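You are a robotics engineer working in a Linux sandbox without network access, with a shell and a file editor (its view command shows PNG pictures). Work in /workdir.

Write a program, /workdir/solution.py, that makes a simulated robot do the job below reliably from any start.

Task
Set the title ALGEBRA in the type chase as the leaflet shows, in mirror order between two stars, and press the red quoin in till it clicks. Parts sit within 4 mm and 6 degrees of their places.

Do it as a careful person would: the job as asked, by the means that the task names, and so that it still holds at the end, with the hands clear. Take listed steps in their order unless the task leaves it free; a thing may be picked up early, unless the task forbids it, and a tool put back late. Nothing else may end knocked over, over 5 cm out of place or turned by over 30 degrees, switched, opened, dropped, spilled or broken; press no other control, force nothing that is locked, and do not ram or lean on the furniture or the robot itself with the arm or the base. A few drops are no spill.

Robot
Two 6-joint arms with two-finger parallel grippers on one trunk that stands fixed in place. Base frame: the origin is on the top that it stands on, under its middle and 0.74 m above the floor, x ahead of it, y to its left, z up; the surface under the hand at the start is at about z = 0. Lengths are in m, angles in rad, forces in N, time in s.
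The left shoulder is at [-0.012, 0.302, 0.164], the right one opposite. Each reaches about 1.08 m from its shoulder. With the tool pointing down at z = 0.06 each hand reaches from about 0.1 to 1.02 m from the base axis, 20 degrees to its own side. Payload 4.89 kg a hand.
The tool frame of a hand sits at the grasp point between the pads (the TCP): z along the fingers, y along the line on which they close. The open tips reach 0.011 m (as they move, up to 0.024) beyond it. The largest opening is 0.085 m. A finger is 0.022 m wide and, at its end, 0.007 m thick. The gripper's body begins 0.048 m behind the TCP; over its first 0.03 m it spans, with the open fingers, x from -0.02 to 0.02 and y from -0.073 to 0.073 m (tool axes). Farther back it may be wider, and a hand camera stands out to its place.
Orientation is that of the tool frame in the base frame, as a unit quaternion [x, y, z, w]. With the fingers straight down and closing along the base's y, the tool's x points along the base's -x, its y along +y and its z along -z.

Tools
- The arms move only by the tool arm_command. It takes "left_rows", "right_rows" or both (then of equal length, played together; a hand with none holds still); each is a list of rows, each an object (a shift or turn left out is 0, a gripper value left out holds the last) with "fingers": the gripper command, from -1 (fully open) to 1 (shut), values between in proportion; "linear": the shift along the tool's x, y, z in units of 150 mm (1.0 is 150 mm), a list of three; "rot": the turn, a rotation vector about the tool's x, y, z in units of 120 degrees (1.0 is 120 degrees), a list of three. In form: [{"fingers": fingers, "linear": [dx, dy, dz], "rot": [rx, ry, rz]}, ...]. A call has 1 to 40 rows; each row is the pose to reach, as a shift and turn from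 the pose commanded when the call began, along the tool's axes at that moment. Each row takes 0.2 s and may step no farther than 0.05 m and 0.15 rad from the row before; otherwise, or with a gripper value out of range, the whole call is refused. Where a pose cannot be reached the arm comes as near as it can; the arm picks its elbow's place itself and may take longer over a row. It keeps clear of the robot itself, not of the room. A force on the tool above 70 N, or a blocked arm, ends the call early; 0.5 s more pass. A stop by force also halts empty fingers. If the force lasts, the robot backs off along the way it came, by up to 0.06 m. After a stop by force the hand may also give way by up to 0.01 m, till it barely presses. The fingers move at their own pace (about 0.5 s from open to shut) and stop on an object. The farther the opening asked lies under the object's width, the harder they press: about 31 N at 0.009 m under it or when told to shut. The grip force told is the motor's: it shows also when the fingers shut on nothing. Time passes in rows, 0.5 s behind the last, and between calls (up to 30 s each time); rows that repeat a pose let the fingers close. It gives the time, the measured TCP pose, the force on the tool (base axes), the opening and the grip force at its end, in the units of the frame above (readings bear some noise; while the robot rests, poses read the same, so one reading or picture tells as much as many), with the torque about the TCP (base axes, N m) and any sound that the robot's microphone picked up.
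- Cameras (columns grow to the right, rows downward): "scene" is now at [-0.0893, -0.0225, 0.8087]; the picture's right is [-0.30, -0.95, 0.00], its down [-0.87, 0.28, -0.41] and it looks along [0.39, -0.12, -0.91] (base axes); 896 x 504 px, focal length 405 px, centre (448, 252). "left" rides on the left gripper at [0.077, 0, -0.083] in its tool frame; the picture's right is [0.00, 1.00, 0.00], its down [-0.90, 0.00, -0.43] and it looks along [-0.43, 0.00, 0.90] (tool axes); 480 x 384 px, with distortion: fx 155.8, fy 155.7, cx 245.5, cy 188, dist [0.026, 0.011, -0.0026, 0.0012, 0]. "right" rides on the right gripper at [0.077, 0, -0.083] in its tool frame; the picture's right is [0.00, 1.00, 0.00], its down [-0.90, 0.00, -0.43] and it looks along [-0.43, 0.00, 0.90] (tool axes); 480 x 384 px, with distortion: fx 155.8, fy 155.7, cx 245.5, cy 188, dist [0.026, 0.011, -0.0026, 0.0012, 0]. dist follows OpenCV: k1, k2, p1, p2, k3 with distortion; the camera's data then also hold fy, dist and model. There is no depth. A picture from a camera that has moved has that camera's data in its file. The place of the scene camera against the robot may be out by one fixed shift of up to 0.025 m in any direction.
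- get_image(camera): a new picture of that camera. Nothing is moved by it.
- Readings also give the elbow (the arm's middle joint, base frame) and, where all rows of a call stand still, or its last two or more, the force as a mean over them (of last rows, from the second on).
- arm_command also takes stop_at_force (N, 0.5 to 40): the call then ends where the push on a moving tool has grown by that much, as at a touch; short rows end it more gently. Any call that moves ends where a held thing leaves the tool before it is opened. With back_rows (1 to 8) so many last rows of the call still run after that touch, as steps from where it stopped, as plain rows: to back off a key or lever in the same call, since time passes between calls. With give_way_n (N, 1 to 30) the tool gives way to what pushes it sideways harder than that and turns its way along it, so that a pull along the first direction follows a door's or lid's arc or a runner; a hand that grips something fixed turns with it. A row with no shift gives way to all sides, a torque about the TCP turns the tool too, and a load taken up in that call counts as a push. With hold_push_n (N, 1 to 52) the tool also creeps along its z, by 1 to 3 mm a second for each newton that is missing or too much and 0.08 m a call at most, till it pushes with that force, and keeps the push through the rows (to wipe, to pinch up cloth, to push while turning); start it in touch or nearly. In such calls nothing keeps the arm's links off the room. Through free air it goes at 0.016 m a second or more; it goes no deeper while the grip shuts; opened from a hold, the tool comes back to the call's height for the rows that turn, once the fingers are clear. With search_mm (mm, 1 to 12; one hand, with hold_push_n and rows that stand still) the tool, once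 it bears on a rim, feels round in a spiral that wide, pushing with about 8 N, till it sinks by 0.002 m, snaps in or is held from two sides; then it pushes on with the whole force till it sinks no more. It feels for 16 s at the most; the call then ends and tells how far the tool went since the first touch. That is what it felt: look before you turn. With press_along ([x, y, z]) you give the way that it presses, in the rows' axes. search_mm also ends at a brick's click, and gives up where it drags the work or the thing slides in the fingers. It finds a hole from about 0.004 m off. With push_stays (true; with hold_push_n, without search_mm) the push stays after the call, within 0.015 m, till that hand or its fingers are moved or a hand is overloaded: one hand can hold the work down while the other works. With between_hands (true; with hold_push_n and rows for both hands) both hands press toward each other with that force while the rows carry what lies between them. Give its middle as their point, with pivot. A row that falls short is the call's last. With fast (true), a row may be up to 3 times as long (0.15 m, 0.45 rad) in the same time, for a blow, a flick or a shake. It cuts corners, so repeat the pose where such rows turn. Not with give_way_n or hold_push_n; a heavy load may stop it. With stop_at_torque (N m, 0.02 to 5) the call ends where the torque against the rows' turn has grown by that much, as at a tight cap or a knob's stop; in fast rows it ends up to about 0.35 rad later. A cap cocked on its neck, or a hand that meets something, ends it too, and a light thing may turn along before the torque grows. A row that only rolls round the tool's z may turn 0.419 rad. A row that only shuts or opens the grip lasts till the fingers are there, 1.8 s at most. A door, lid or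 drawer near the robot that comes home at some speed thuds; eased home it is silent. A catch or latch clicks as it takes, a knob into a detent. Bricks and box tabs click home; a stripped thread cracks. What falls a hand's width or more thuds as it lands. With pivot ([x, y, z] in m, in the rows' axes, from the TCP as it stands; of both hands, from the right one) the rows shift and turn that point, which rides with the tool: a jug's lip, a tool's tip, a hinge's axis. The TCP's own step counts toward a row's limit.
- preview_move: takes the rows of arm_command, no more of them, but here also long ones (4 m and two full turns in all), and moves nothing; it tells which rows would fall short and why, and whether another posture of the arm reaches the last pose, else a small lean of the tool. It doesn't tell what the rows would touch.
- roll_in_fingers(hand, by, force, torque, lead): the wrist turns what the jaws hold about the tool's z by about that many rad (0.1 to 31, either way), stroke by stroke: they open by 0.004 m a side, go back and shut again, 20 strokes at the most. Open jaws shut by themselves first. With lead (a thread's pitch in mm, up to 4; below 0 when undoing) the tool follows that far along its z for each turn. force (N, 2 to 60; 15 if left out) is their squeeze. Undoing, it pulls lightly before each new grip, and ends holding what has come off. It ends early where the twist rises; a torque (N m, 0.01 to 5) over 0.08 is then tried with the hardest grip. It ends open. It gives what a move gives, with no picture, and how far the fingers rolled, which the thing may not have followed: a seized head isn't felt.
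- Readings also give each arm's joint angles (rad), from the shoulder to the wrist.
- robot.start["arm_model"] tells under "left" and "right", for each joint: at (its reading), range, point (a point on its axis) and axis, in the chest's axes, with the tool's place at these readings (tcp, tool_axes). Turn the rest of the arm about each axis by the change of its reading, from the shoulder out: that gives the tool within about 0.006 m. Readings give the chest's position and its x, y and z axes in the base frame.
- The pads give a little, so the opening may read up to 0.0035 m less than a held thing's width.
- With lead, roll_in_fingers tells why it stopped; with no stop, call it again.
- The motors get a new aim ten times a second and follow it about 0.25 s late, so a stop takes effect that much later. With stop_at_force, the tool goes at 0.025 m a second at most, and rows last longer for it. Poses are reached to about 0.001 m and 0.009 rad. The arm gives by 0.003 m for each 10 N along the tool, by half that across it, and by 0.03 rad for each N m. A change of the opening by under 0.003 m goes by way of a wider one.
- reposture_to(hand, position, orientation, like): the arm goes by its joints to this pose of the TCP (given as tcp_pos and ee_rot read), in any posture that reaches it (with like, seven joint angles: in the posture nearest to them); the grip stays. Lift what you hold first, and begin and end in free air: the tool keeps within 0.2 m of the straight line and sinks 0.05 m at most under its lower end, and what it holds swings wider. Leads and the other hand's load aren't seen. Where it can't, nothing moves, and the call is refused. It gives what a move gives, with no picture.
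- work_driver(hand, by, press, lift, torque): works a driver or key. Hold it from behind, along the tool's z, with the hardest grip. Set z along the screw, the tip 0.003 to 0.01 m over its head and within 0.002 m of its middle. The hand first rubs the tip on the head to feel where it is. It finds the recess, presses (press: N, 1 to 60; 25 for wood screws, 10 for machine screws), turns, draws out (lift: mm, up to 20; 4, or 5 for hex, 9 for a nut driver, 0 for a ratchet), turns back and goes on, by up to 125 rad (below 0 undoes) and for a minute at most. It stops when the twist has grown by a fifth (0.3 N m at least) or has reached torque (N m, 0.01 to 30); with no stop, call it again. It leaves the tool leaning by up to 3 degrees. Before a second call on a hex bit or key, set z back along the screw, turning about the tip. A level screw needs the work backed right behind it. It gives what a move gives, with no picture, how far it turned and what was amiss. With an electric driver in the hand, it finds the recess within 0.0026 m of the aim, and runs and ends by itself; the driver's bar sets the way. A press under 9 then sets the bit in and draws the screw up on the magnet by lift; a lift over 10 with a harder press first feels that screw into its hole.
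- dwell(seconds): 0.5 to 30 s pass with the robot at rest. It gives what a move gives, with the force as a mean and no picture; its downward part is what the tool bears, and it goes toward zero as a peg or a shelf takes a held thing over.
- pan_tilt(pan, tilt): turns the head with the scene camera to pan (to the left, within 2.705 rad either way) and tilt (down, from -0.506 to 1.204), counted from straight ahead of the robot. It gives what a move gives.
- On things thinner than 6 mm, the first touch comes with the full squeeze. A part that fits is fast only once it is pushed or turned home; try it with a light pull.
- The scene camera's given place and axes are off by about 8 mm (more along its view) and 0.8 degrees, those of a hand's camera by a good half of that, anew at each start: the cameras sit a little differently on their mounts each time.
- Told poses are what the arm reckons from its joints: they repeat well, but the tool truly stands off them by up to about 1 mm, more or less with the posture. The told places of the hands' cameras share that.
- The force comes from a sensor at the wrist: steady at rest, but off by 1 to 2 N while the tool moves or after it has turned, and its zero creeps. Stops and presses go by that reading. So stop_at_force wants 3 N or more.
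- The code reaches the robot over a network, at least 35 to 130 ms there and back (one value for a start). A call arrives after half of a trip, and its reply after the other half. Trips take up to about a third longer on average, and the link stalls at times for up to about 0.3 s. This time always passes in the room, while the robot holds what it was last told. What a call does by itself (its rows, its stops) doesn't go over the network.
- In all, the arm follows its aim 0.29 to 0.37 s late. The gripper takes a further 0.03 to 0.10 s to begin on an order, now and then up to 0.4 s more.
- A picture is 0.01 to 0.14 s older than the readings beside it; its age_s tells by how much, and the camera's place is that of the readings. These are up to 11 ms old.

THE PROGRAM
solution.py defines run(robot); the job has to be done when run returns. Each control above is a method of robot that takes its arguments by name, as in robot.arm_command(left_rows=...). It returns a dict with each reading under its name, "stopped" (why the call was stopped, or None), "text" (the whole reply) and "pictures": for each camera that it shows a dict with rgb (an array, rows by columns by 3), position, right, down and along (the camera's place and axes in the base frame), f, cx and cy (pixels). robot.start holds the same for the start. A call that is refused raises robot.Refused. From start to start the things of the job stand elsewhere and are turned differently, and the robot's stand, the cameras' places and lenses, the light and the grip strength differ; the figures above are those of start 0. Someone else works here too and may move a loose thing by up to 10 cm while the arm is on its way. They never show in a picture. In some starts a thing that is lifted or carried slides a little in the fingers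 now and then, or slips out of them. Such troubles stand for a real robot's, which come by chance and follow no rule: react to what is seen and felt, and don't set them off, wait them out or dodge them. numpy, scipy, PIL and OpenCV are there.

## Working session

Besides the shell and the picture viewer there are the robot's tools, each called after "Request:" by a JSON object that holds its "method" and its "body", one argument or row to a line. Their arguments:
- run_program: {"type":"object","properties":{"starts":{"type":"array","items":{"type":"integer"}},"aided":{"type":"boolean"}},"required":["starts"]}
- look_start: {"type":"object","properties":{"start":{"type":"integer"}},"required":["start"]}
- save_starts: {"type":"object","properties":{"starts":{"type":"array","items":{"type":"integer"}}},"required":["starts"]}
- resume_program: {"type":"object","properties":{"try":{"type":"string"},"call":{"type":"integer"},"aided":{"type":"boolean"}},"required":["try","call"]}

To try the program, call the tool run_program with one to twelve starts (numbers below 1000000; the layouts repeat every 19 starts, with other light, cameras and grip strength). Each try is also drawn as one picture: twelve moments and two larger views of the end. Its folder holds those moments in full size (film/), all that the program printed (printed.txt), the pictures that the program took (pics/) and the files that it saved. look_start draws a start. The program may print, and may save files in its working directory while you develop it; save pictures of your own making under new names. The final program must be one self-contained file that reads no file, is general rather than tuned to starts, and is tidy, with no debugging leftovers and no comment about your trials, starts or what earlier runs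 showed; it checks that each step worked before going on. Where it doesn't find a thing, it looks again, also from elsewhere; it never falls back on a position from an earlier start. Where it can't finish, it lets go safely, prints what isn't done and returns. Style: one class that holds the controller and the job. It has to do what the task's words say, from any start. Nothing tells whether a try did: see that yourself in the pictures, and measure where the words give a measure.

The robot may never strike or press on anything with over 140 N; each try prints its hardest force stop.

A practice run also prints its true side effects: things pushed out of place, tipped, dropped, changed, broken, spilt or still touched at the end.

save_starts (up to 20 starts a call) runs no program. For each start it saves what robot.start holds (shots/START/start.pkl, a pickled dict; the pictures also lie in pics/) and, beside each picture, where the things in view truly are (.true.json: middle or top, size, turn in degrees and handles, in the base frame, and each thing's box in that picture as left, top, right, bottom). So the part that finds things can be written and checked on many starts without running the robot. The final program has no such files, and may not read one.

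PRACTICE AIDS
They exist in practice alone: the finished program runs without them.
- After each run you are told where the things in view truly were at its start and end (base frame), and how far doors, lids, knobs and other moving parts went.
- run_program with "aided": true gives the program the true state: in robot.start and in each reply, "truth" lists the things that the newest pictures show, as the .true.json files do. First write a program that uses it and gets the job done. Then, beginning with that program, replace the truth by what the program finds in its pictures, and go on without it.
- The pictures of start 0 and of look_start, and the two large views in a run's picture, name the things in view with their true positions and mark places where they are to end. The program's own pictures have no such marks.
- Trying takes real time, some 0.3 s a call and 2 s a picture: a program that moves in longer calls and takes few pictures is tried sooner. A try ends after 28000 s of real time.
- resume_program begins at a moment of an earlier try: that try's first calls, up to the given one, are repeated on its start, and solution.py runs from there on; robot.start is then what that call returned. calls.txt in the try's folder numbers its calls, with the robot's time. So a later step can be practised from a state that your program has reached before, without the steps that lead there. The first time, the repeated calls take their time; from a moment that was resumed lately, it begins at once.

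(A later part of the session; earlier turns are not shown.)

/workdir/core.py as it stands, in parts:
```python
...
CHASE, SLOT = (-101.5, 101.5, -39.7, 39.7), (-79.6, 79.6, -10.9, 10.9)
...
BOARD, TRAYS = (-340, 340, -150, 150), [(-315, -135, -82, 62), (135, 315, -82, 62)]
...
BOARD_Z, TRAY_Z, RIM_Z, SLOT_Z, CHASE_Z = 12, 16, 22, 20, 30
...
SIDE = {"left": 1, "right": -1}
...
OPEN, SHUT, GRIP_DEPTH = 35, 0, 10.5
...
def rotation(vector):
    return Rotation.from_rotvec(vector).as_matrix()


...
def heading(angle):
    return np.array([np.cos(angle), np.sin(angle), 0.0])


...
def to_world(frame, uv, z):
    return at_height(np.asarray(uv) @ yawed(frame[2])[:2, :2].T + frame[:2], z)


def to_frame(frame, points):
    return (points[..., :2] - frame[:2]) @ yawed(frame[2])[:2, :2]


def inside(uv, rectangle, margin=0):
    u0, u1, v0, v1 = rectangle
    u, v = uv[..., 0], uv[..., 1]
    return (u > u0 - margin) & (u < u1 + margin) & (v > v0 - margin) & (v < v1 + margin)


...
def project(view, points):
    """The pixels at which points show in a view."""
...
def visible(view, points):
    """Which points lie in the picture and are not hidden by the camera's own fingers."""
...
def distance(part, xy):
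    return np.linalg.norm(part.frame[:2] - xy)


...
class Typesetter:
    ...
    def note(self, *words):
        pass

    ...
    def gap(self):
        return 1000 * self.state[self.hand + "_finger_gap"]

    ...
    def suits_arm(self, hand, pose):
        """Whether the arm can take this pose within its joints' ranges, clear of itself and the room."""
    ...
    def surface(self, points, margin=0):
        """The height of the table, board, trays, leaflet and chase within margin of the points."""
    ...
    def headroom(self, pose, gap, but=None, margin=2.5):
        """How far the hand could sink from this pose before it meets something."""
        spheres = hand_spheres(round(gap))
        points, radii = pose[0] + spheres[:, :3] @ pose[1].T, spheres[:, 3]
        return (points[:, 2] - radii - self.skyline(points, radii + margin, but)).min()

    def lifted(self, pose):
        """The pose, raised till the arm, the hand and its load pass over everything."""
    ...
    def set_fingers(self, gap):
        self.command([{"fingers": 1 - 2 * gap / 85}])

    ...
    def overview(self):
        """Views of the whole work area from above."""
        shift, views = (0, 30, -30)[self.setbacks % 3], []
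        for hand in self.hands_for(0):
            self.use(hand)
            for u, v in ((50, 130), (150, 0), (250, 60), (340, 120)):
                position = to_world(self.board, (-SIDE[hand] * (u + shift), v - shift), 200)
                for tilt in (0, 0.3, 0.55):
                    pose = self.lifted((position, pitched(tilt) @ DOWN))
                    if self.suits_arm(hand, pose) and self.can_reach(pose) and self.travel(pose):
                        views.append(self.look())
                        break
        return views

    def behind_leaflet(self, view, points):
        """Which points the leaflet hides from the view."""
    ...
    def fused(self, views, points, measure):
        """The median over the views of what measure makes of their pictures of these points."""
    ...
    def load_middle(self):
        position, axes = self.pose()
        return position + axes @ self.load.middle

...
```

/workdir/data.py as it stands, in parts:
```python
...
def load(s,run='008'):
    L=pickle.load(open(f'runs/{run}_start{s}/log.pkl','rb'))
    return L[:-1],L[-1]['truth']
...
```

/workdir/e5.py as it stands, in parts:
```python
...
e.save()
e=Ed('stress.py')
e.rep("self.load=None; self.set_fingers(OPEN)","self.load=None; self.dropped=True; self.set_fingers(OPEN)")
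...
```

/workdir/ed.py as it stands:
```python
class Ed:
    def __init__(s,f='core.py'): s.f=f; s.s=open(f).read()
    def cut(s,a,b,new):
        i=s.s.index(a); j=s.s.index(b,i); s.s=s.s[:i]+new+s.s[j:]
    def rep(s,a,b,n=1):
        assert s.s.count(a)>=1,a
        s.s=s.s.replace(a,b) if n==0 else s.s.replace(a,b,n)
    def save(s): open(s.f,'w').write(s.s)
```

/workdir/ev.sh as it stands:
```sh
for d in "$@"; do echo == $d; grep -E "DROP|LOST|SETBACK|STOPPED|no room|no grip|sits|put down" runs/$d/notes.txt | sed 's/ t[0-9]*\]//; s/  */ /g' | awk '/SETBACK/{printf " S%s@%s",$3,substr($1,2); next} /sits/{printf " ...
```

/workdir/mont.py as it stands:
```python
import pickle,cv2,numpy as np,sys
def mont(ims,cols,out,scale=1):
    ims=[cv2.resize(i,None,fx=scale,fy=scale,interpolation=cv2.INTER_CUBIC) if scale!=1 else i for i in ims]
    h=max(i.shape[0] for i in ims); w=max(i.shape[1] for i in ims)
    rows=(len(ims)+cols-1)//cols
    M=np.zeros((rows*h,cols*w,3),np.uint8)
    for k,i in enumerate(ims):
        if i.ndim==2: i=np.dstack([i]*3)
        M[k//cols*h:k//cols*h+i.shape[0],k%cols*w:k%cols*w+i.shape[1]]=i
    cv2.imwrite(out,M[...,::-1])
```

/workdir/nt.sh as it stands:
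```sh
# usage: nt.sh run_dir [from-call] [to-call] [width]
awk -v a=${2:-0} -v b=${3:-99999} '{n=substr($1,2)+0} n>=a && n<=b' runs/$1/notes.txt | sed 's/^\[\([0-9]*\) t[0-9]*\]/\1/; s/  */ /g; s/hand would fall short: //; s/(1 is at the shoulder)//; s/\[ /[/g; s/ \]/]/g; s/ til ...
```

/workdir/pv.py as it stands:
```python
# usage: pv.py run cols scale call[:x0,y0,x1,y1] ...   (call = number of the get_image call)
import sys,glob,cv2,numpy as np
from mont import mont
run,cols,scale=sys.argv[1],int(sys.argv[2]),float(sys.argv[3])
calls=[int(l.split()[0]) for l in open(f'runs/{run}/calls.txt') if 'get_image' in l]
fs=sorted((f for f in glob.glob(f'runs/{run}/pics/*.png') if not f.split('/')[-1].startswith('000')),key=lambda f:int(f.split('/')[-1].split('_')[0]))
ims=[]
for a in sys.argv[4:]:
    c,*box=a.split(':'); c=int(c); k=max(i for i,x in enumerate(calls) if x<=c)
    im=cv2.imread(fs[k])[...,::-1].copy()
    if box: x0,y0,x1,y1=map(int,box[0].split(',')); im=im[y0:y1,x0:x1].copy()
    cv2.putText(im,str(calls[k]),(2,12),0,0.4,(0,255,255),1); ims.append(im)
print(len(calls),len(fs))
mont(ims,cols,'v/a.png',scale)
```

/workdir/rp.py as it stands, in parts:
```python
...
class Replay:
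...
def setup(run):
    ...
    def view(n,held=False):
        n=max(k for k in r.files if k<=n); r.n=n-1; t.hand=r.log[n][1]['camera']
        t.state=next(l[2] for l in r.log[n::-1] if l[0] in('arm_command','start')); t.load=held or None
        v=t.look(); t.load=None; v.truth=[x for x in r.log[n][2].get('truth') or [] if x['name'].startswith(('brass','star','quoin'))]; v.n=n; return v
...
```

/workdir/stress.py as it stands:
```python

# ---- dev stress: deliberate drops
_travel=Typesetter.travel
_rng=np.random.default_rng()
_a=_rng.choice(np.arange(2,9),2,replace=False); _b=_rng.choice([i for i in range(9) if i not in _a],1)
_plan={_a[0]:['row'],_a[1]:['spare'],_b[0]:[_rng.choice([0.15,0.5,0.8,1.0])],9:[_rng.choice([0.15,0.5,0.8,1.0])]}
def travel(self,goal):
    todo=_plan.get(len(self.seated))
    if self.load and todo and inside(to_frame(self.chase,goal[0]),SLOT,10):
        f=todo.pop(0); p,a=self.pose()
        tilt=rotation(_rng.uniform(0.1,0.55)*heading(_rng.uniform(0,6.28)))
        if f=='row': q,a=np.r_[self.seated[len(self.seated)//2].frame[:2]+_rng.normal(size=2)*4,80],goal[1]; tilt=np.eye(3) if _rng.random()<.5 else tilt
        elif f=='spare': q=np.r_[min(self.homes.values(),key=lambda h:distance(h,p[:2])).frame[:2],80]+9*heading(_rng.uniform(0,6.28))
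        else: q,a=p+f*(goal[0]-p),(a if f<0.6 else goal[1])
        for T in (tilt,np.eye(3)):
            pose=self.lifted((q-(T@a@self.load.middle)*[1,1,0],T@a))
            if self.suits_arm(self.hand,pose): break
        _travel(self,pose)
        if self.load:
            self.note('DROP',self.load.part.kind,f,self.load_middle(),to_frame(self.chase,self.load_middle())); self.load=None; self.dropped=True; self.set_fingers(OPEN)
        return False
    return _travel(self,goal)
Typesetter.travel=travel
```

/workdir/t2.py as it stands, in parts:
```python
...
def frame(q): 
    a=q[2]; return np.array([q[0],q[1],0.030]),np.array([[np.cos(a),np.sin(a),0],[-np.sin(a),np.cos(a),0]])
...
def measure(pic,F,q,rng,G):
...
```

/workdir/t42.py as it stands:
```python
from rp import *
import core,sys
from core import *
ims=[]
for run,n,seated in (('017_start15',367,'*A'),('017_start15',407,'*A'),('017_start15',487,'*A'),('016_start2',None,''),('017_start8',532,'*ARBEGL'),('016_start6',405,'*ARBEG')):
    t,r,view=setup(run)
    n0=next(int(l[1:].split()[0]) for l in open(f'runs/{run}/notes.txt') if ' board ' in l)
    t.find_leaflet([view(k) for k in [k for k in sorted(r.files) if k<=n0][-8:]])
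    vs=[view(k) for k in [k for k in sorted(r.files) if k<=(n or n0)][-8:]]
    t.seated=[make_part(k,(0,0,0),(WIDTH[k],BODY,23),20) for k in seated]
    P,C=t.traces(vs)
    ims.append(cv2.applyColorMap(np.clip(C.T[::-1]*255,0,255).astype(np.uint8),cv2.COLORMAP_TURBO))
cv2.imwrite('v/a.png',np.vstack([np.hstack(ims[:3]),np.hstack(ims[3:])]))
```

View /workdir/v/a.png

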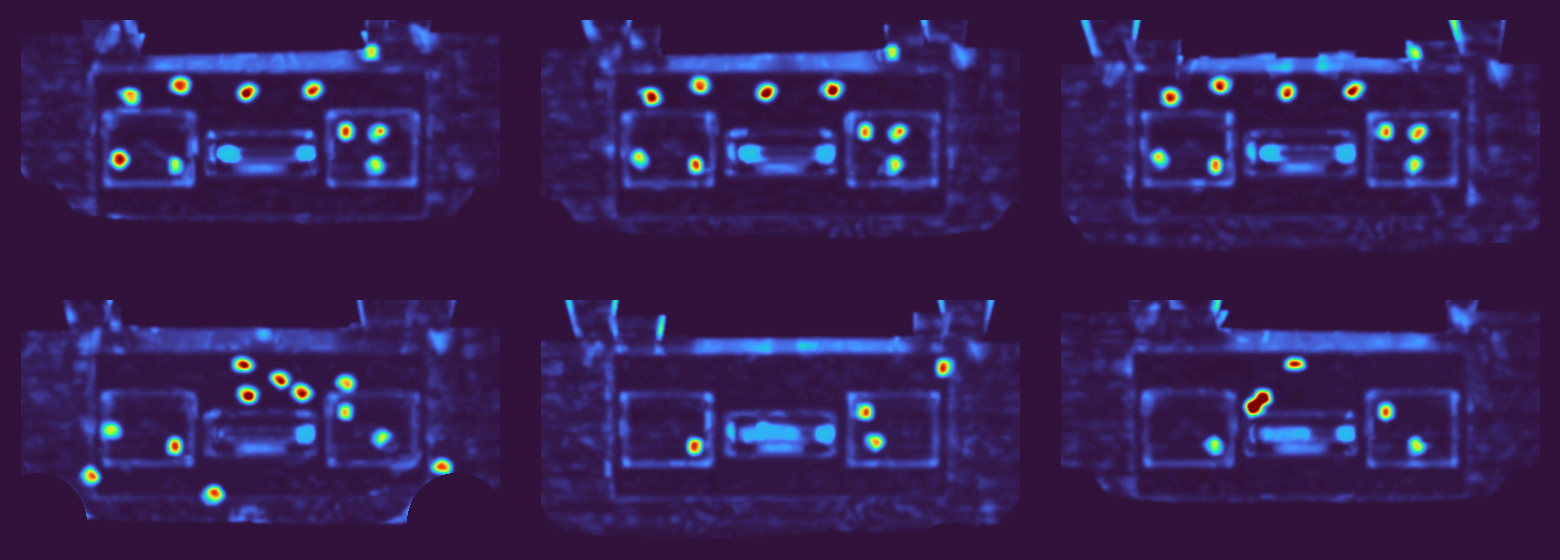

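```bash
cd /workdir; cat > p2.py <<'E'
from ed import Ed
e=Ed()
e.rep('''            good = visible(view, points) & (np.linalg.norm(points - view.position, axis=-1) < 420)
            layers.append(np.ma.array(measure(rgb), mask=~good | self.behind_leaflet(view, points)))''',
'''            good = binary_erosion(visible(view, points), iterations=margin)
            good &= (np.linalg.norm(points - view.position, axis=-1) < 420) & ~self.behind_leaflet(view, points)
            layers.append(np.ma.array(measure(rgb), mask=~good))''')
e.rep("def fused(self, views, points, measure):","def fused(self, views, points, measure, margin=1):")
e.rep("self.fused(views, points, salience)","self.fused(views, points, salience, 7)")
e.rep("from scipy.ndimage import map_coordinates","from scipy.ndimage import binary_erosion, map_coordinates")
e.save()
E
python p2.py; python t42.py
```

```text
(no output)
```

View /workdir/v/a.png

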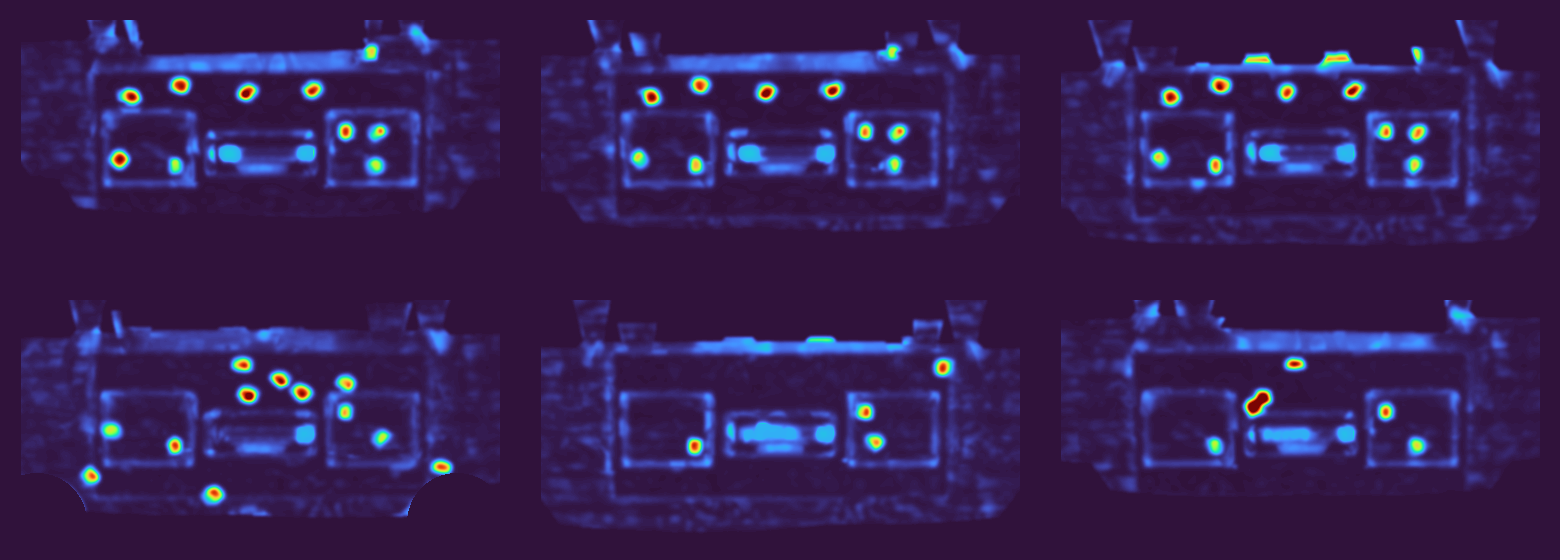

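```bash
cd /workdir; cat > p3.py <<'E'
from ed import Ed
e=Ed()
e.rep("self.fused(views, points, salience, 7)","self.fused(views, points, salience)")
e.rep("def fused(self, views, points, measure, margin=1):","def fused(self, views, points, measure):")
e.rep("iterations=margin","iterations=4")
e.rep("((50, 130), (150, 0), (250, 60), (340, 120))","((50, 165), (150, 0), (250, 60), (340, 175))")
e.rep("(0, 30, -30)[self.setbacks % 3]","(0, 25, -25)[self.setbacks % 3]")
e.save()
e=Ed('stress.py')
e.s='''

# ---- dev stress: deliberate drops
_travel=Typesetter.travel
_rng=np.random.default_rng()
_a=_rng.choice(np.arange(2,9),4,replace=False)
_plan={_a[0]:['row'],_a[1]:['spare'],_a[2]:['far'],_a[3]:['chase'],9:[_rng.choice(['far','row','chase'])]}
def travel(self,goal):
    todo=_plan.get(len(self.seated))
    if self.load and todo and inside(to_frame(self.chase,goal[0]),SLOT,10):
        f=todo.pop(0); p,a=self.pose()
        tilt=rotation(_rng.uniform(0.1,0.55)*heading(_rng.uniform(0,6.28)))
        if f=='row': q,a=np.r_[self.seated[len(self.seated)//2].frame[:2]+_rng.normal(size=2)*4,80],goal[1]; tilt=np.eye(3) if _rng.random()<.5 else tilt
        elif f=='spare': q=np.r_[min(self.homes.values(),key=lambda h:distance(h,p[:2])).frame[:2],80]+6*heading(_rng.uniform(0,6.28))
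        elif f=='far': q=to_world(self.board,(-SIDE[self.hand]*_rng.uniform(0,330),_rng.uniform(155,175)),80)
        else: q,a=to_world(self.chase,(_rng.uniform(-80,95),_rng.uniform(-30,25)),80),goal[1]
        for T in (tilt,np.eye(3)):
            pose=self.lifted((q-(T@a@self.load.middle)*[1,1,0],T@a))
            if self.suits_arm(self.hand,pose): break
        _travel(self,pose)
        if self.load:
            self.note('DROP',self.load.part.kind,f,self.load_middle(),to_frame(self.chase,self.load_middle())); self.last_held=self.load_middle()[:2]; self.load=None; self.dropped=True; self.set_fingers(OPEN)
        return False
    return _travel(self,goal)
Typesetter.travel=travel
'''
e.save()
E
python p3.py; cat core.py dev.py stress.py > solution.py; python -c "import solution"
```

```text
(no output)
```

Request:
{"method": "run_program", "body": {
  "starts": [15,0,7],
  "aided": true
}}

```text
start 15: the program ran to its end; ended at 1570 s after 1165 calls; force stops 0; side effects: none; picture: runs/018_start15/film.png
truly, at the start (base frame, m): star ornament middle [0.463, -0.117, 0.024], turned 39.0 degrees; brass a letter middle [0.26, -0.146, 0.024], turned -17.0 degrees; brass r letter middle [0.396, -0.384, 0.009], turned -95.0 degrees; brass b letter middle [0.277, 0.338, 0.008], turned 157.0 degrees; brass e letter middle [0.378, -0.261, 0.028], turned -143.0 degrees; brass g letter middle [0.474, 0.133, 0.024], turned -110.0 degrees; brass l letter middle [0.46, 0.0, 0.024], turned -130.0 degrees; brass a letter middle [0.451, 0.232, 0.024], turned 114.0 degrees; star ornament middle [0.257, 0.139, 0.024], turned -143.0 degrees; quoin middle [0.313, -0.252, 0.033], turned -90.0 degrees; leaflet middle [0.638, -0.011, 0.133],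 turned -88.0 degrees; brass f letter middle [0.313, 0.143, 0.028], turned -90.0 degrees; type chase middle [0.337, -0.027, 0.021], turned -90.0 degrees; cream work board middle [0.357, -0.027, 0.011], turned -90.0 degrees; yellow duster middle [0.514, -0.693, 0.024], its own corners [[0.421, -0.665, 0.007], [0.455, -0.715, 0.006], [0.565, -0.771, 0.006], [0.52, -0.592, 0.016]], 25% lying open; brass p letter middle [0.381, -0.197, 0.028], turned -92.0 degrees
truly, at the end (base frame, m): star ornament middle [0.337, 0.047, 0.032], turned -91.0 degrees; brass a letter middle [0.337, 0.031, 0.032], turned -91.0 degrees; brass r letter middle [0.445, -0.307, 0.021], turned -49.0 degrees; brass b letter middle [0.377, 0.254, 0.028], turned 22.0 degrees; brass e letter middle [0.378, -0.261, 0.028], turned -143.0 degrees; brass g letter middle [0.474, 0.133, 0.024], turned -110.0 degrees; brass l letter middle [0.46, 0.0, 0.024], turned -130.0 degrees; brass a letter middle [0.451, 0.232, 0.024], turned 114.0 degrees; star ornament middle [0.257, 0.139, 0.024], turned -143.0 degrees; quoin middle [0.448, -0.245, 0.029], turned -45.0 degrees; yellow duster middle [0.514, -0.693, 0.024], its own corners [[0.421, -0.665, 0.007], [0.455, -0.715, 0.006], [0.565, -0.771, 0.006], [0.52, -0.592, 0.016]], 25% lying open; brass p letter middle [0.381, -0.197, 0.028], turned -91.0 degrees; rag tray middle [0.387, -0.682, 0.007], turned -90.0 degrees; blue paste cloth middle [0.282, -0.67, 0.027], its own corners [[0.344, -0.67, 0.015], [0.302, -0.746, 0.006], [0.351, -0.704, 0.006], [0.242, -0.579, 0.001]], 20% lying open
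Not done: still to be set: R B E G L A * Q
calls 1165 pics 333 t 1570 cpu 259

start 0: the program ran to its end; ended at 1410 s after 945 calls; force stops 0; side effects: none; picture: runs/018_start0/film.png
truly, at the start (base frame, m): star ornament middle [0.36, -0.124, 0.024], turned 112.0 degrees; brass a letter middle [0.405, -0.296, 0.024], turned -60.0 degrees; brass r letter middle [0.2, -0.23, 0.024], turned -127.0 degrees; brass b letter middle [0.163, -0.087, 0.024], turned -23.0 degrees; brass g letter middle [0.423, 0.145, 0.024], turned 27.0 degrees; brass l letter middle [0.206, 0.244, 0.024], turned -51.0 degrees; brass a letter middle [0.303, 0.136, 0.028], turned -151.0 degrees; star ornament middle [0.194, 0.069, 0.024], turned 37.0 degrees; quoin middle [0.289, -0.314, 0.033], turned 148.0 degrees; leaflet middle [0.579, -0.087, 0.133], turned -88.0 degrees; type chase middle [0.287, -0.077, 0.021], turned -90.0 degrees; cream work board middle [0.307, -0.077, 0.011], turned -90.0 degrees; brass f letter middle [0.263, 0.093, 0.028], turned -90.0 degrees; brass p letter middle [0.331, -0.247, 0.028], turned -92.0 degrees; yellow duster middle [0.463, -0.743, 0.024], its own corners [[0.37, -0.715, 0.007], [0.404, -0.765, 0.006], [0.515, -0.822, 0.006], [0.47, -0.642, 0.016]], 25% lying open
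truly, at the end (base frame, m): star ornament middle [0.434, -0.174, 0.024], turned 111.0 degrees; brass a letter middle [0.287, -0.019, 0.032], turned -90.0 degrees; brass r letter middle [0.287, -0.037, 0.032], turned -90.0 degrees; brass b letter middle [0.287, -0.053, 0.032], turned -90.0 degrees; brass e letter middle [0.287, -0.07, 0.032], turned -90.0 degrees; brass g letter middle [0.471, -0.022, 0.018], turned -64.0 degrees; brass l letter middle [0.206, 0.244, 0.024], turned -51.0 degrees; brass a letter middle [0.303, 0.136, 0.028], turned -151.0 degrees; star ornament middle [0.287, -0.003, 0.032], turned -90.0 degrees; quoin middle [0.289, -0.314, 0.033], turned 148.0 degrees; brass p letter middle [0.331, -0.247, 0.028], turned -92.0 degrees; yellow duster middle [0.463, -0.743, 0.024], its own corners [[0.37, -0.715, 0.007], [0.404, -0.765, 0.006], [0.515, -0.822, 0.006], [0.47, -0.642, 0.016]], 25% lying open
Not done: still to be set: G L A * Q
calls 945 pics 273 t 1410 cpu 256

start 7: the program ran to its end; ended at 1138 s after 819 calls; force stops 0; side effects: none; picture: runs/018_start7/film.png
truly, at the start (base frame, m): star ornament middle [0.457, -0.012, 0.024], turned 137.0 degrees; brass a letter middle [0.375, 0.18, 0.028], turned 26.0 degrees; brass r letter middle [0.465, -0.138, 0.024], turned 105.0 degrees; brass b letter middle [0.35, 0.377, 0.012], turned 175.0 degrees; brass e letter middle [0.411, -0.02, 0.024], turned 53.0 degrees; brass g letter middle [0.226, 0.092, 0.024], turned -170.0 degrees; brass l letter middle [0.272, 0.379, 0.012], turned 52.0 degrees; brass a letter middle [0.47, 0.244, 0.024], turned -135.0 degrees; star ornament middle [0.242, 0.133, 0.024], turned -36.0 degrees; quoin middle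 [0.342, -0.196, 0.033], turned 87.0 degrees; leaflet middle [0.633, 0.045, 0.133], turned -92.0 degrees; brass p letter middle [0.381, -0.147, 0.028], turned -92.0 degrees; cream work board middle [0.357, 0.023, 0.011], turned -90.0 degrees; type chase middle [0.337, 0.023, 0.021], turned -90.0 degrees
truly, at the end (base frame, m): star ornament middle [0.337, 0.097, 0.032], turned -90.0 degrees; brass a letter middle [0.337, -0.019, 0.032], turned -90.0 degrees; brass r letter middle [0.337, 0.064, 0.032], turned -90.0 degrees; brass b letter middle [0.337, 0.047, 0.032], turned -90.0 degrees; brass e letter middle [0.337, 0.031, 0.032], turned -90.0 degrees; brass g letter middle [0.337, 0.014, 0.032], turned -90.0 degrees; brass l letter middle [0.337, -0.003, 0.032], turned -90.0 degrees; brass a letter middle [0.337, 0.081, 0.032], turned -90.0 degrees; star ornament middle [0.336, -0.035, 0.032], turned -90.0 degrees; quoin middle [0.337, -0.05, 0.037], turned -89.0 degrees; yellow duster middle [0.513, -0.643, 0.024], its own corners [[0.42, -0.615, 0.007], [0.454, -0.665, 0.006], [0.565, -0.722, 0.006], [0.52, -0.542, 0.016]], 25% lying open; rag tray middle [0.387, -0.632, 0.007], turned -90.0 degrees; blue paste cloth middle [0.282, -0.62, 0.027], its own corners [[0.343, -0.62, 0.015], [0.302, -0.696, 0.006], [0.351, -0.654, 0.006], [0.242, -0.529, 0.001]], 20% lying open; brass f letter middle [0.313, 0.193, 0.028], turned -90.0 degrees; brass p letter middle [0.381, -0.147, 0.028], turned -92.0 degrees
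The line is set and the quoin has clicked.
calls 819 pics 207 t 1138 cpu 122
```

```bash
cd /workdir; sh ev.sh runs/018_* 2>/dev/null | head -0; sh ev.sh 018_start15 018_start0 018_start7; sh nt.sh 018_start15 340 620 170 | grep -v " side " | grep -v " face " | grep -v preview
```

```text
== 018_start15
 *+ A+ put put nogrip@242 S1@243 put nogrip@303 S2@304 nogrip@347 S3@348 nogrip@391 S4@392 nogrip@581 S5@582 put put STOP@642 S6@650 nogrip@698 S7@699 S8@840 nogrip@1083 S9@1084 put S10@1128
== 018_start0
 *+ A+ put R+ B+ put
266 DROP E chase [ 264.04 -165.67 76.61] [ 88.5 -23.4] | S1@267 put E+
344 DROP G far [465.4 -32.65 74.72] [-44.53 177.91] | S1@345 S2@381 S3@406 S4@431 S5@600 S6@625 S7@650 S8@675 S9@894 S10@919
== 018_start7
 *+ A+ R+ put
228 DROP B row [332.48 75.05 75.56] [-53. -5.16] | S1@229 put B+
305 LOST E [396.3 -28.3 100. ] 0.00 | S1@305 put E+ G+ put L+
427 DROP A far [512.28 169.55 78.23] [-147.2 176.28] | S1@428 put put A+
540 DROP * spare [311.16 185.69 75.37] [-163.33 -24.76] | S1@541 put put *+
651 DROP Q chase [309.34 26.4 79.86] [ -4.46 -26.8 ] | S1@652 S2@718 put Q+
342 refit R [0.97 0.79 0.87] [-0.55 0.31 -3.82] | true R off [-0.5 -0.3 0.5] yaw 177 tilt 90
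343 PICK right R [445.5 -306.71 2.29] (2.0, -0.6, 2.5, 4.0)
345 refit R [0.95 0.78 0.9 0.74] [-0.17 0.16 0.24] | true R off [-0.3 -0.4 0.5] yaw 176 tilt 90
347 no grip [-1.95 2.87 6.54] stopped in row 5 (right hand): the force on the tool changed by as much as was asked; the commanded pose now lies on the row's line, as far 
348 SETBACK 3
373 refind 0.87 [1.51 1.49 0.]
376 line [np.float64(0.92), np.float64(0.96)]
376 trace [448. -304.5] 0.40
383 boxes 0.27 [34 21 13]@15 0.96 [23 21 16]@12 | None true R off [-0.8 -0.4 0.9] yaw 175 tilt 90
386 refit R [1. 0.83 0.79] [-0.26 -0.13 -0.15] | true R off [-0.5 -0.3 0.4] yaw 175 tilt 90
387 PICK right R [445.54 -306.75 2.33] (2.0, -0.6, 2.5, 4.0)
389 refit R [0.9 0.78 0.91 0.83] [-0.17 0.31 -3.25] | true R off [-0.4 -0.6 0.4] yaw 178 tilt 90
391 no grip [-1.95 3.65 6.47] stopped in row 5 (right hand): the force on the tool changed by as much as was asked; the commanded pose now lies on the row's line, as far 
392 SETBACK 4
417 refind 0.87 [1.51 1.49 0.]
417 trace [380. -264.5] 1.03
424 trace [472. 135.5] 1.03
431 trace [382. -198.5] 0.90
438 trace [456. 1.5] 0.90
444 trace [452. 237.5] 0.80
451 trace [258. 141.5] 0.75
457 trace [318. -256.5] 0.58
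464 boxes 1.17 [13 21 34]@16 0.41 [21 13 23]@18 | Q true Q off [-0.2 -0.5 -0.] yaw 0
464 trace [380. 255.5] 0.53
471 trace [310. 145.5] 0.53
480 line [np.float64(0.94), np.float64(0.96)]
480 trace [564. -234.5] 0.29
487 boxes 0.35 [34 13 21]@0 0.25 [23 13 21]@1
487 trace [350. 75.5] 0.29
494 boxes 0.20 [13 21 34]@13 0.24 [34 21 13]@31 0.26 [23 21 16]@12 0.31 [23 21 13]@30
494 trace [560. 209.5] 0.28
500 boxes 0.16 [13 21 34]@0 0.20 [23 21 16]@0
500 trace [572. -404.5] 0.27
507 boxes 0.07 [34 21 13]@0 0.08 [23 21 16]@0
507 trace [338. 37.5] 0.27
513 boxes 0.35 [34 21 13]@44 0.36 [13 21 34]@24 0.34 [13 21 34]@30 0.56 [23 21 16]@44 0.81 [23 21 16]@25 0.83 [23 21 13]@30
513 trace [344. -100.5] 0.26
519 boxes 0.78 [34 21 13]@22 0.60 [34 21 13]@34 0.46 [23 21 13]@20 0.28 [23 21 13]@30
519 trace [336. -132.5] 0.25
525 boxes 0.74 [34 21 13]@17 0.52 [34 21 13]@32 0.42 [23 13 21]@12 0.28 [23 21 16]@30
525 trace [282. 171.5] 0.25
532 boxes 0.17 [34 21 13]@16 0.19 [34 21 13]@12 0.26 [23 21 19]@19 0.26 [23 13 21]@16
532 trace [448. -310.5] 0.24
539 boxes 0.37 [34 21 13]@13 1.07 [23 21 13]@14 | None true R off [-0.3 -0.3 0.1] yaw 173 tilt 90
539 trace [578. 329.5] 0.24
546 boxes 0.07 [34 21 13]@0 0.04 [23 21 19]@0
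546 trace [280. -242.5] 0.23
553 boxes 0.52 [34 13 21]@28 0.43 [13 21 34]@16 0.21 [23 21 19]@17 0.21 [23 21 19]@13 | Q true Q off [14.6 0.7 -5.1] yaw 84
553 trace [376. -120.5] 0.22
559 boxes 0.21 [34 21 13]@12 0.14 [13 21 34]@30 0.26 [23 13 21]@12 0.20 [23 21 13]@30
559 trace [310. -8.5] 0.21
565 boxes 0.24 [13 21 34]@31 0.49 [23 13 21]@35
565 trace [306. 75.5] 0.20
572 boxes 0.27 [34 21 13]@13 0.20 [13 21 34]@30 0.25 [23 21 16]@12 0.23 [23 13 21]@30
576 refit R [0.57 0.9 0.78] [-1.58 0.52 -2.83] | true R off [1.3 -0.8 -1.9] yaw 176 tilt 90
577 PICK right R [443.7 -306.16 2.3] (0.0, 0.95, 2.5, 4.0)
579 refit R [0.56 0.87 0.68 1.05] [-0.16 0.36 4.52] | true R off [1.5 -1.2 -1.9] yaw 171 tilt 90
581 no grip [-3.56 3.15 4.08] stopped in row 5 (right hand): the force on the tool changed by as much as was asked; the commanded pose now lies on the row's line, as far 
582 SETBACK 5
607 refind 0.87 [1.49 -1.51 0.]
608 PICK left Q [298.38 -252.66 0.11] (2.0, -0.6, 2.5, 7.0)
611 refit Q [0.78 0.71 0.95] [5.4 0.53 -3.93] | true Q off [9.2 0.1 -5.1] yaw 88
614 gripped 13.90 13.90 [-0.12 -0.12 -0.08]
616 put down [326. -206.5 16.]
619 put at [0.01 0.52 -8.7]
```

```bash
cd /workdir; sh nt.sh 018_start15 185 345 170 | grep -v " side " | grep -v " face " | grep -v preview; grep -E "leaflet|board" runs/018_start15/notes.txt; python pv.py 018_start15 3 1.3 239 300 345
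```

```text
185 track right [0.04 0.31 -0.07] [-0.09 0.14 -0.09] 111 124
185 refit A 0.91 [-0.27 0.3 -0.75] | true A off [0.6 -1.1 0.5] yaw 0
185 sits A True [-0.3 -0.27]
189 refit B [0.58 0.9 0.9] [0.04 0.13 -0.05] | true B off [0.2 0.6 -0.4] yaw 56 tilt 90
193 refit L [0.82 1. 0.79] [0.09 0.22 -0.13] | true R off [-0.3 -1.4 1.2] yaw -180 tilt 90
195 PICK left B [276.83 337.4 1.77] (0.0, -0.3, 0.0, 7.0, 10.5)
197 refit B [0.58 0.9 0.9 0.58] [0.02 0. 0.06] | true B off [0.1 0.6 -0.4] yaw 56 tilt 90
200 gripped 21.10 21.10 [-0.34 -0.05 -0.38]
202 put down [326. 253.5 16.]
204 put at [0.14 -0.23 0.32]
212 boxes 0.29 [34 21 13]@16 0.84 [23 21 13]@17 | None true B off [1. -1.3 0.9] yaw -8 tilt 90
215 refit B [0.98 0.41 0.92] [0.28 -0.23 0.73] | true B off [0.7 -1. -0.8] yaw -9 tilt 90
217 PICK right L [396.27 -382.64 1.48] (0.0, 0.0, 0.0, 7.0, 10.5)
219 refit L [0.82 0.99 0.78 0.9] [0.08 0.05 0.26] | true R off [-0.3 -1.4 1.2] yaw -180 tilt 90
222 gripped 21.10 21.10 [0.85 0.49 0.3]
224 put down [446. -306.5 12.]
226 put at [0.28 -0.58 0.5]
234 boxes 0.34 [34 21 13]@13 0.91 [23 21 16]@13 | None true R off [-0.7 -0.1 0.4] yaw 172 tilt 90
237 refit R [0.8 0.95 0.6] [-0.17 0.11 0.38] | true R off [-0.5 -0.2 -0.1] yaw 171 tilt 90
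238 PICK right R [445.54 -306.79 2.37] (2.0, -0.6, 2.5, 4.0)
240 refit R [0.8 0.88 0.61 0.75] [-0.44 -0.22 -2.07] | true R off [-0.1 0. -0.1] yaw 173 tilt 90
242 no grip [-2.82 3.1 6.14] stopped in row 5 (right hand): the force on the tool changed by as much as was asked; the commanded pose now lies on the row's line, as far a
243 SETBACK 1
268 refind 0.87 [1.51 1.49 0.]
268 trace [448. -308.5] 0.71
275 boxes 0.35 [34 21 13]@15 1.01 [23 21 13]@15 | None true R off [-0.3 -0.5 -0.2] yaw 171 tilt 90
278 refit F [0.99 0.94 1.03] [-0.37 -0.07 -0.44] | true R off [0.1 -0.4 -0.7] yaw 172 tilt 90
280 PICK left B [326.33 254.03 0.4] (0.0, 0.95, 2.5, 7.0)
282 refit B [0.97 0.39 0.94 0.77] [0.15 0.08 -0.68] | true B off [0.5 -1.1 -0.8] yaw -5 tilt 90
285 gripped 21.10 21.10 [0.3 -0.15 -0.5]
287 put down [376. 253.5 16.]
289 put at [0.43 -0.23 0.31]
299 PICK right F [444.9 -306.62 2.36] (0.0, 0.95, 2.5, 7.0)
301 refit F [0.98 0.94 1.04 1.09] [0.05 0.16 1.18] | true R off [0.1 -0.5 -0.7] yaw 172 tilt 90
303 no grip [-2.49 2.78 3.42] stopped in row 6 (right hand): the force on the tool changed by as much as was asked; the commanded pose now lies on the row's line, as far 
304 SETBACK 2
329 refind 0.87 [1.49 -1.51 0.]
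332 line [np.float64(0.93), np.float64(0.96)]
332 trace [446. -308.5] 0.44
339 boxes 0.33 [34 21 13]@13 0.96 [23 21 16]@12 | None true R off [-1. 0. 1.] yaw 173 tilt 90
342 refit R [0.97 0.79 0.87] [-0.55 0.31 -3.82] | true R off [-0.5 -0.3 0.5] yaw 177 tilt 90
343 PICK right R [445.5 -306.71 2.29] (2.0, -0.6, 2.5, 4.0)
345 refit R [0.95 0.78 0.9 0.74] [-0.17 0.16 0.24] | true R off [-0.3 -0.4 0.5] yaw 176 tilt 90
[66 t94] board 0.79 [356.   -26.5   -1.57]
[66 t94] leaflet 0.94 [-16.05 186.58]
333 333
```

View /workdir/v/a.png

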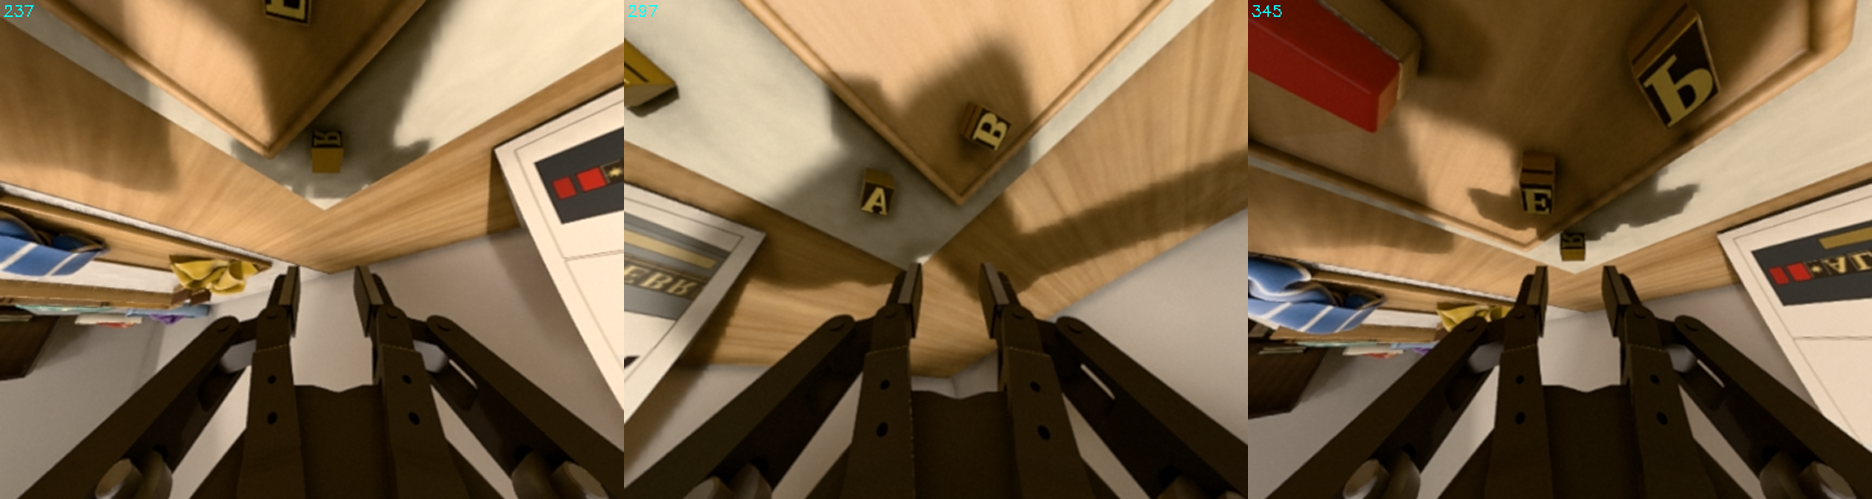

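```bash
cd /workdir; cat > t43.py <<'E'
from rp import *
import core,sys
from core import *
t,r,view=setup('018_start15')
ims=[]
for n in (234,237,240,301):
    v=view(n); im=cv2.resize(np.clip(v.rgb,0,255).astype(np.uint8),None,fx=2,fy=2)
    for rect,z in ((TRAYS[1],RIM_Z),(BOARD,BOARD_Z)):
        u0,u1,v0,v1=rect; c=np.array([(u0,v0),(u1,v0),(u1,v1),(u0,v1),(u0,v0)],float)
        P=np.vstack([np.linspace(a,b,80) for a,b in zip(c,c[1:])]); W=to_world(t.board,P,z)
        for p in project(v,W)[visible(v,W)]: cv2.circle(im,tuple(int(x) for x in (p*2+.5)),1,(0,255,255),-1)
    ims.append(im[:520])
cv2.imwrite('v/a.png',np.vstack([np.hstack(ims[:2]),np.hstack(ims[2:])])[...,::-1])
for n in (242,303,347,581):
    t.state=r.log[n][2]; t.hand='right'; p,a=t.pose()
    print(n,t.state['right_ft_force'],t.state['right_wrist_torque'],t.gap(),t.headroom((p,a),t.gap()))
    pts=np.array([(x,s*(t.gap()/2+y),z) for x in (-11,11) for s in (-1,1) for y in (0,7) for z in np.arange(-20,24.1,.5)])
    W=p+pts@a.T; h=W[:,2]-t.surface(W,0); i=h.argmin(); print('  dense',h[i],pts[i],to_frame(t.board,W[i]),W[i,2])
E
python t43.py
```

```text
242 [0.3, -0.2, 0.5] [0.06, 0.02, -0.01] 29.1 -0.8146337101909324
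  dense 0.8375864263329511 [ 11.   -21.55  22.  ] [283.02  61.99] 22.83758642633295
303 [-0.3, -0.1, 1.7] [0.06, 0.03, 0.03] 35.3 -1.3995599339901013
  dense -0.23282562384357774 [-11.    24.65  22.  ] [287.82  61.91] 21.767174376156422
347 [1.4, -0.5, 0.9] [0.05, 0.08, -0.03] 29.1 -0.9510920900528355
  dense 2.353443722967519 [ 11.   -21.55  20.  ] [281.05  61.98] 24.35344372296752
581 [-0.6, 0.5, 1.6] [-0.04, -0.02, 0.0] 29.1 -1.0083878459066788
  dense -0.4243767548710977 [-11.    21.55  23.  ] [285.08  61.98] 21.575623245128902
```

View /workdir/v/a.png

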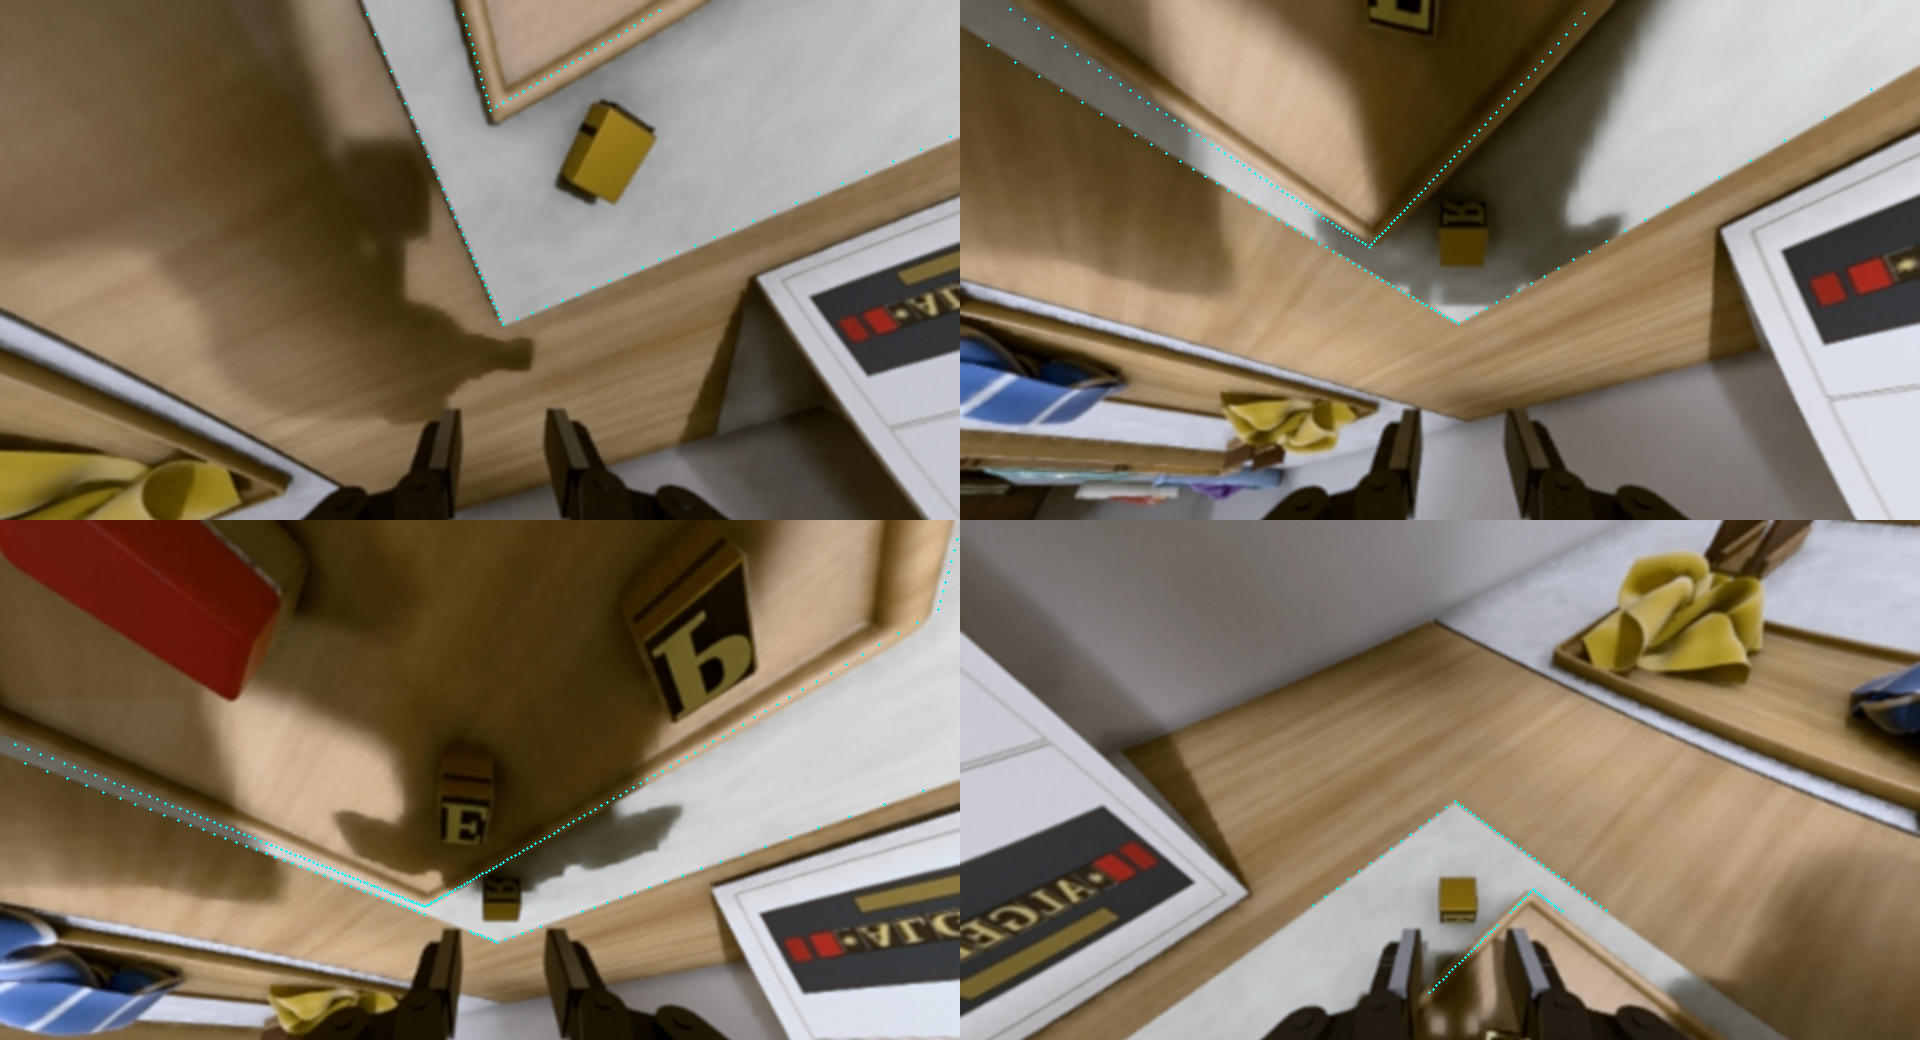

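```bash
cd /workdir; sh nt.sh 018_start0 340 640 170 | grep -v " side " | grep -v " face " | grep -v preview | grep -v -E "trace.* 0\.[12]" | head -50; grep -E "leaflet|board" runs/018_start0/notes.txt; python pv.py 018_start0 3 1.3 373 376 379
```

```text
342 gripped 21.30 21.10 [0.01 0.76 0.]
344 DROP G far [465.4 -32.65 74.72] [-44.53 177.91]
345 SETBACK 1
370 refind 0.85 [0. 0. 0.]
370 trace [471. -23.] 1.05
377 boxes 0.30 [34 13 21]@0 0.60 [23 21 19]@3 | None true G off [-2.4 1.5 6.] yaw 178 tilt 98
381 refit L [0.35 0.68 0.67] [-0.46 -1.39 3.73] | true G off [-1.9 2.9 8.3] yaw 174 tilt 98
381 SETBACK 2
406 refind 0.85 [-0. -1.5 0.]
406 SETBACK 3
431 refind 0.84 [-0. -1.5 0.]
431 SETBACK 4
456 refind 0.85 [-0. -1.5 0.]
456 trace [471. -23.] 1.07
463 boxes 0.22 [13 21 34]@0 0.53 [23 21 19]@1 | None true G off [-0.4 3.9 7.9] yaw -101 tilt 98
463 trace [435. -173.] 1.00
471 trace [331. -247.] 0.84
477 trace [205. 247.] 0.80
484 trace [293. -319.] 0.75
491 boxes 1.17 [13 21 34]@16 0.39 [21 13 23]@25 | Q true Q off [-0.2 0.8 -0.] yaw 1
491 trace [305. 135.] 0.74
498 trace [263. 93.] 0.58
507 line [np.float64(0.92), np.float64(0.96), np.float64(0.95), np.float64(0.96), np.float64(0.95)]
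507 trace [461. 1.] 0.39
514 boxes 0.28 [34 13 21]@1 0.28 [13 21 34]@15 0.32 [23 21 19]@3 0.35 [23 17 21]@13
514 trace [517. -311.] 0.39
522 boxes 0.29 [34 21 13]@0 0.29 [23 21 16]@0
522 trace [499. 129.] 0.37
529 boxes 0.15 [13 21 34]@0 0.23 [23 21 19]@0
529 trace [285. -183.] 0.33
536 boxes 0.71 [34 21 13]@17 0.39 [13 21 34]@30 0.44 [23 13 21]@12 0.33 [23 13 21]@32 | Q true P off [43.6 -67.9 4.1] yaw 178
536 trace [233. 119.] 0.32
543 boxes 0.18 [34 13 21]@16 0.16 [34 13 21]@16 0.25 [23 21 16]@16 0.26 [23 21 19]@12
543 trace [527. -453.] 0.31
550 boxes 0.17 [34 21 13]@0 0.15 [23 17 21]@0
550 trace [535. 279.] 0.30
557 boxes 0.07 [34 21 13]@0 0.10 [23 21 13]@0
564 boxes 0.64 [34 13 21]@15 0.47 [34 13 21]@30 0.33 [23 17 21]@12 0.26 [23 21 16]@30
570 boxes 0.23 [34 21 13]@12 0.20 [13 21 34]@30 0.22 [23 21 19]@12 0.23 [23 21 19]@35
576 boxes 0.29 [13 21 34]@17 0.27 [13 21 34]@13 0.34 [23 21 19]@18 0.31 [23 21 19]@15
582 boxes 0.37 [13 21 34]@43 0.43 [13 21 34]@21 0.44 [13 21 34]@30 0.73 [23 21 13]@43 0.84 [23 21 19]@21 0.81 [23 21 19]@30 | None true E off [1.7 -7.6 -17.5] yaw -179
588 boxes 0.20 [34 21 13]@12 0.17 [13 21 34]@30 0.18 [23 21 16]@12 0.21 [23 21 13]@30
594 boxes 0.42 [34 21 13]@43 0.37 [13 21 34]@24 0.40 [13 21 34]@31 0.61 [23 13 21]@45 0.81 [23 21 19]@22 0.79 [23 21 13]@30
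600 boxes 0.37 [13 21 34]@0 0.39 [13 21 34]@15 0.39 [23 21 19]@0 0.35 [23 21 13]@12
600 SETBACK 5
625 refind 0.84 [1.5 -1.5 0.]
625 SETBACK 6
[66 t99] board 0.76 [307.   -77.    -1.57]
[66 t99] leaflet 0.95 [ 12.27 177.42]
273 273
```

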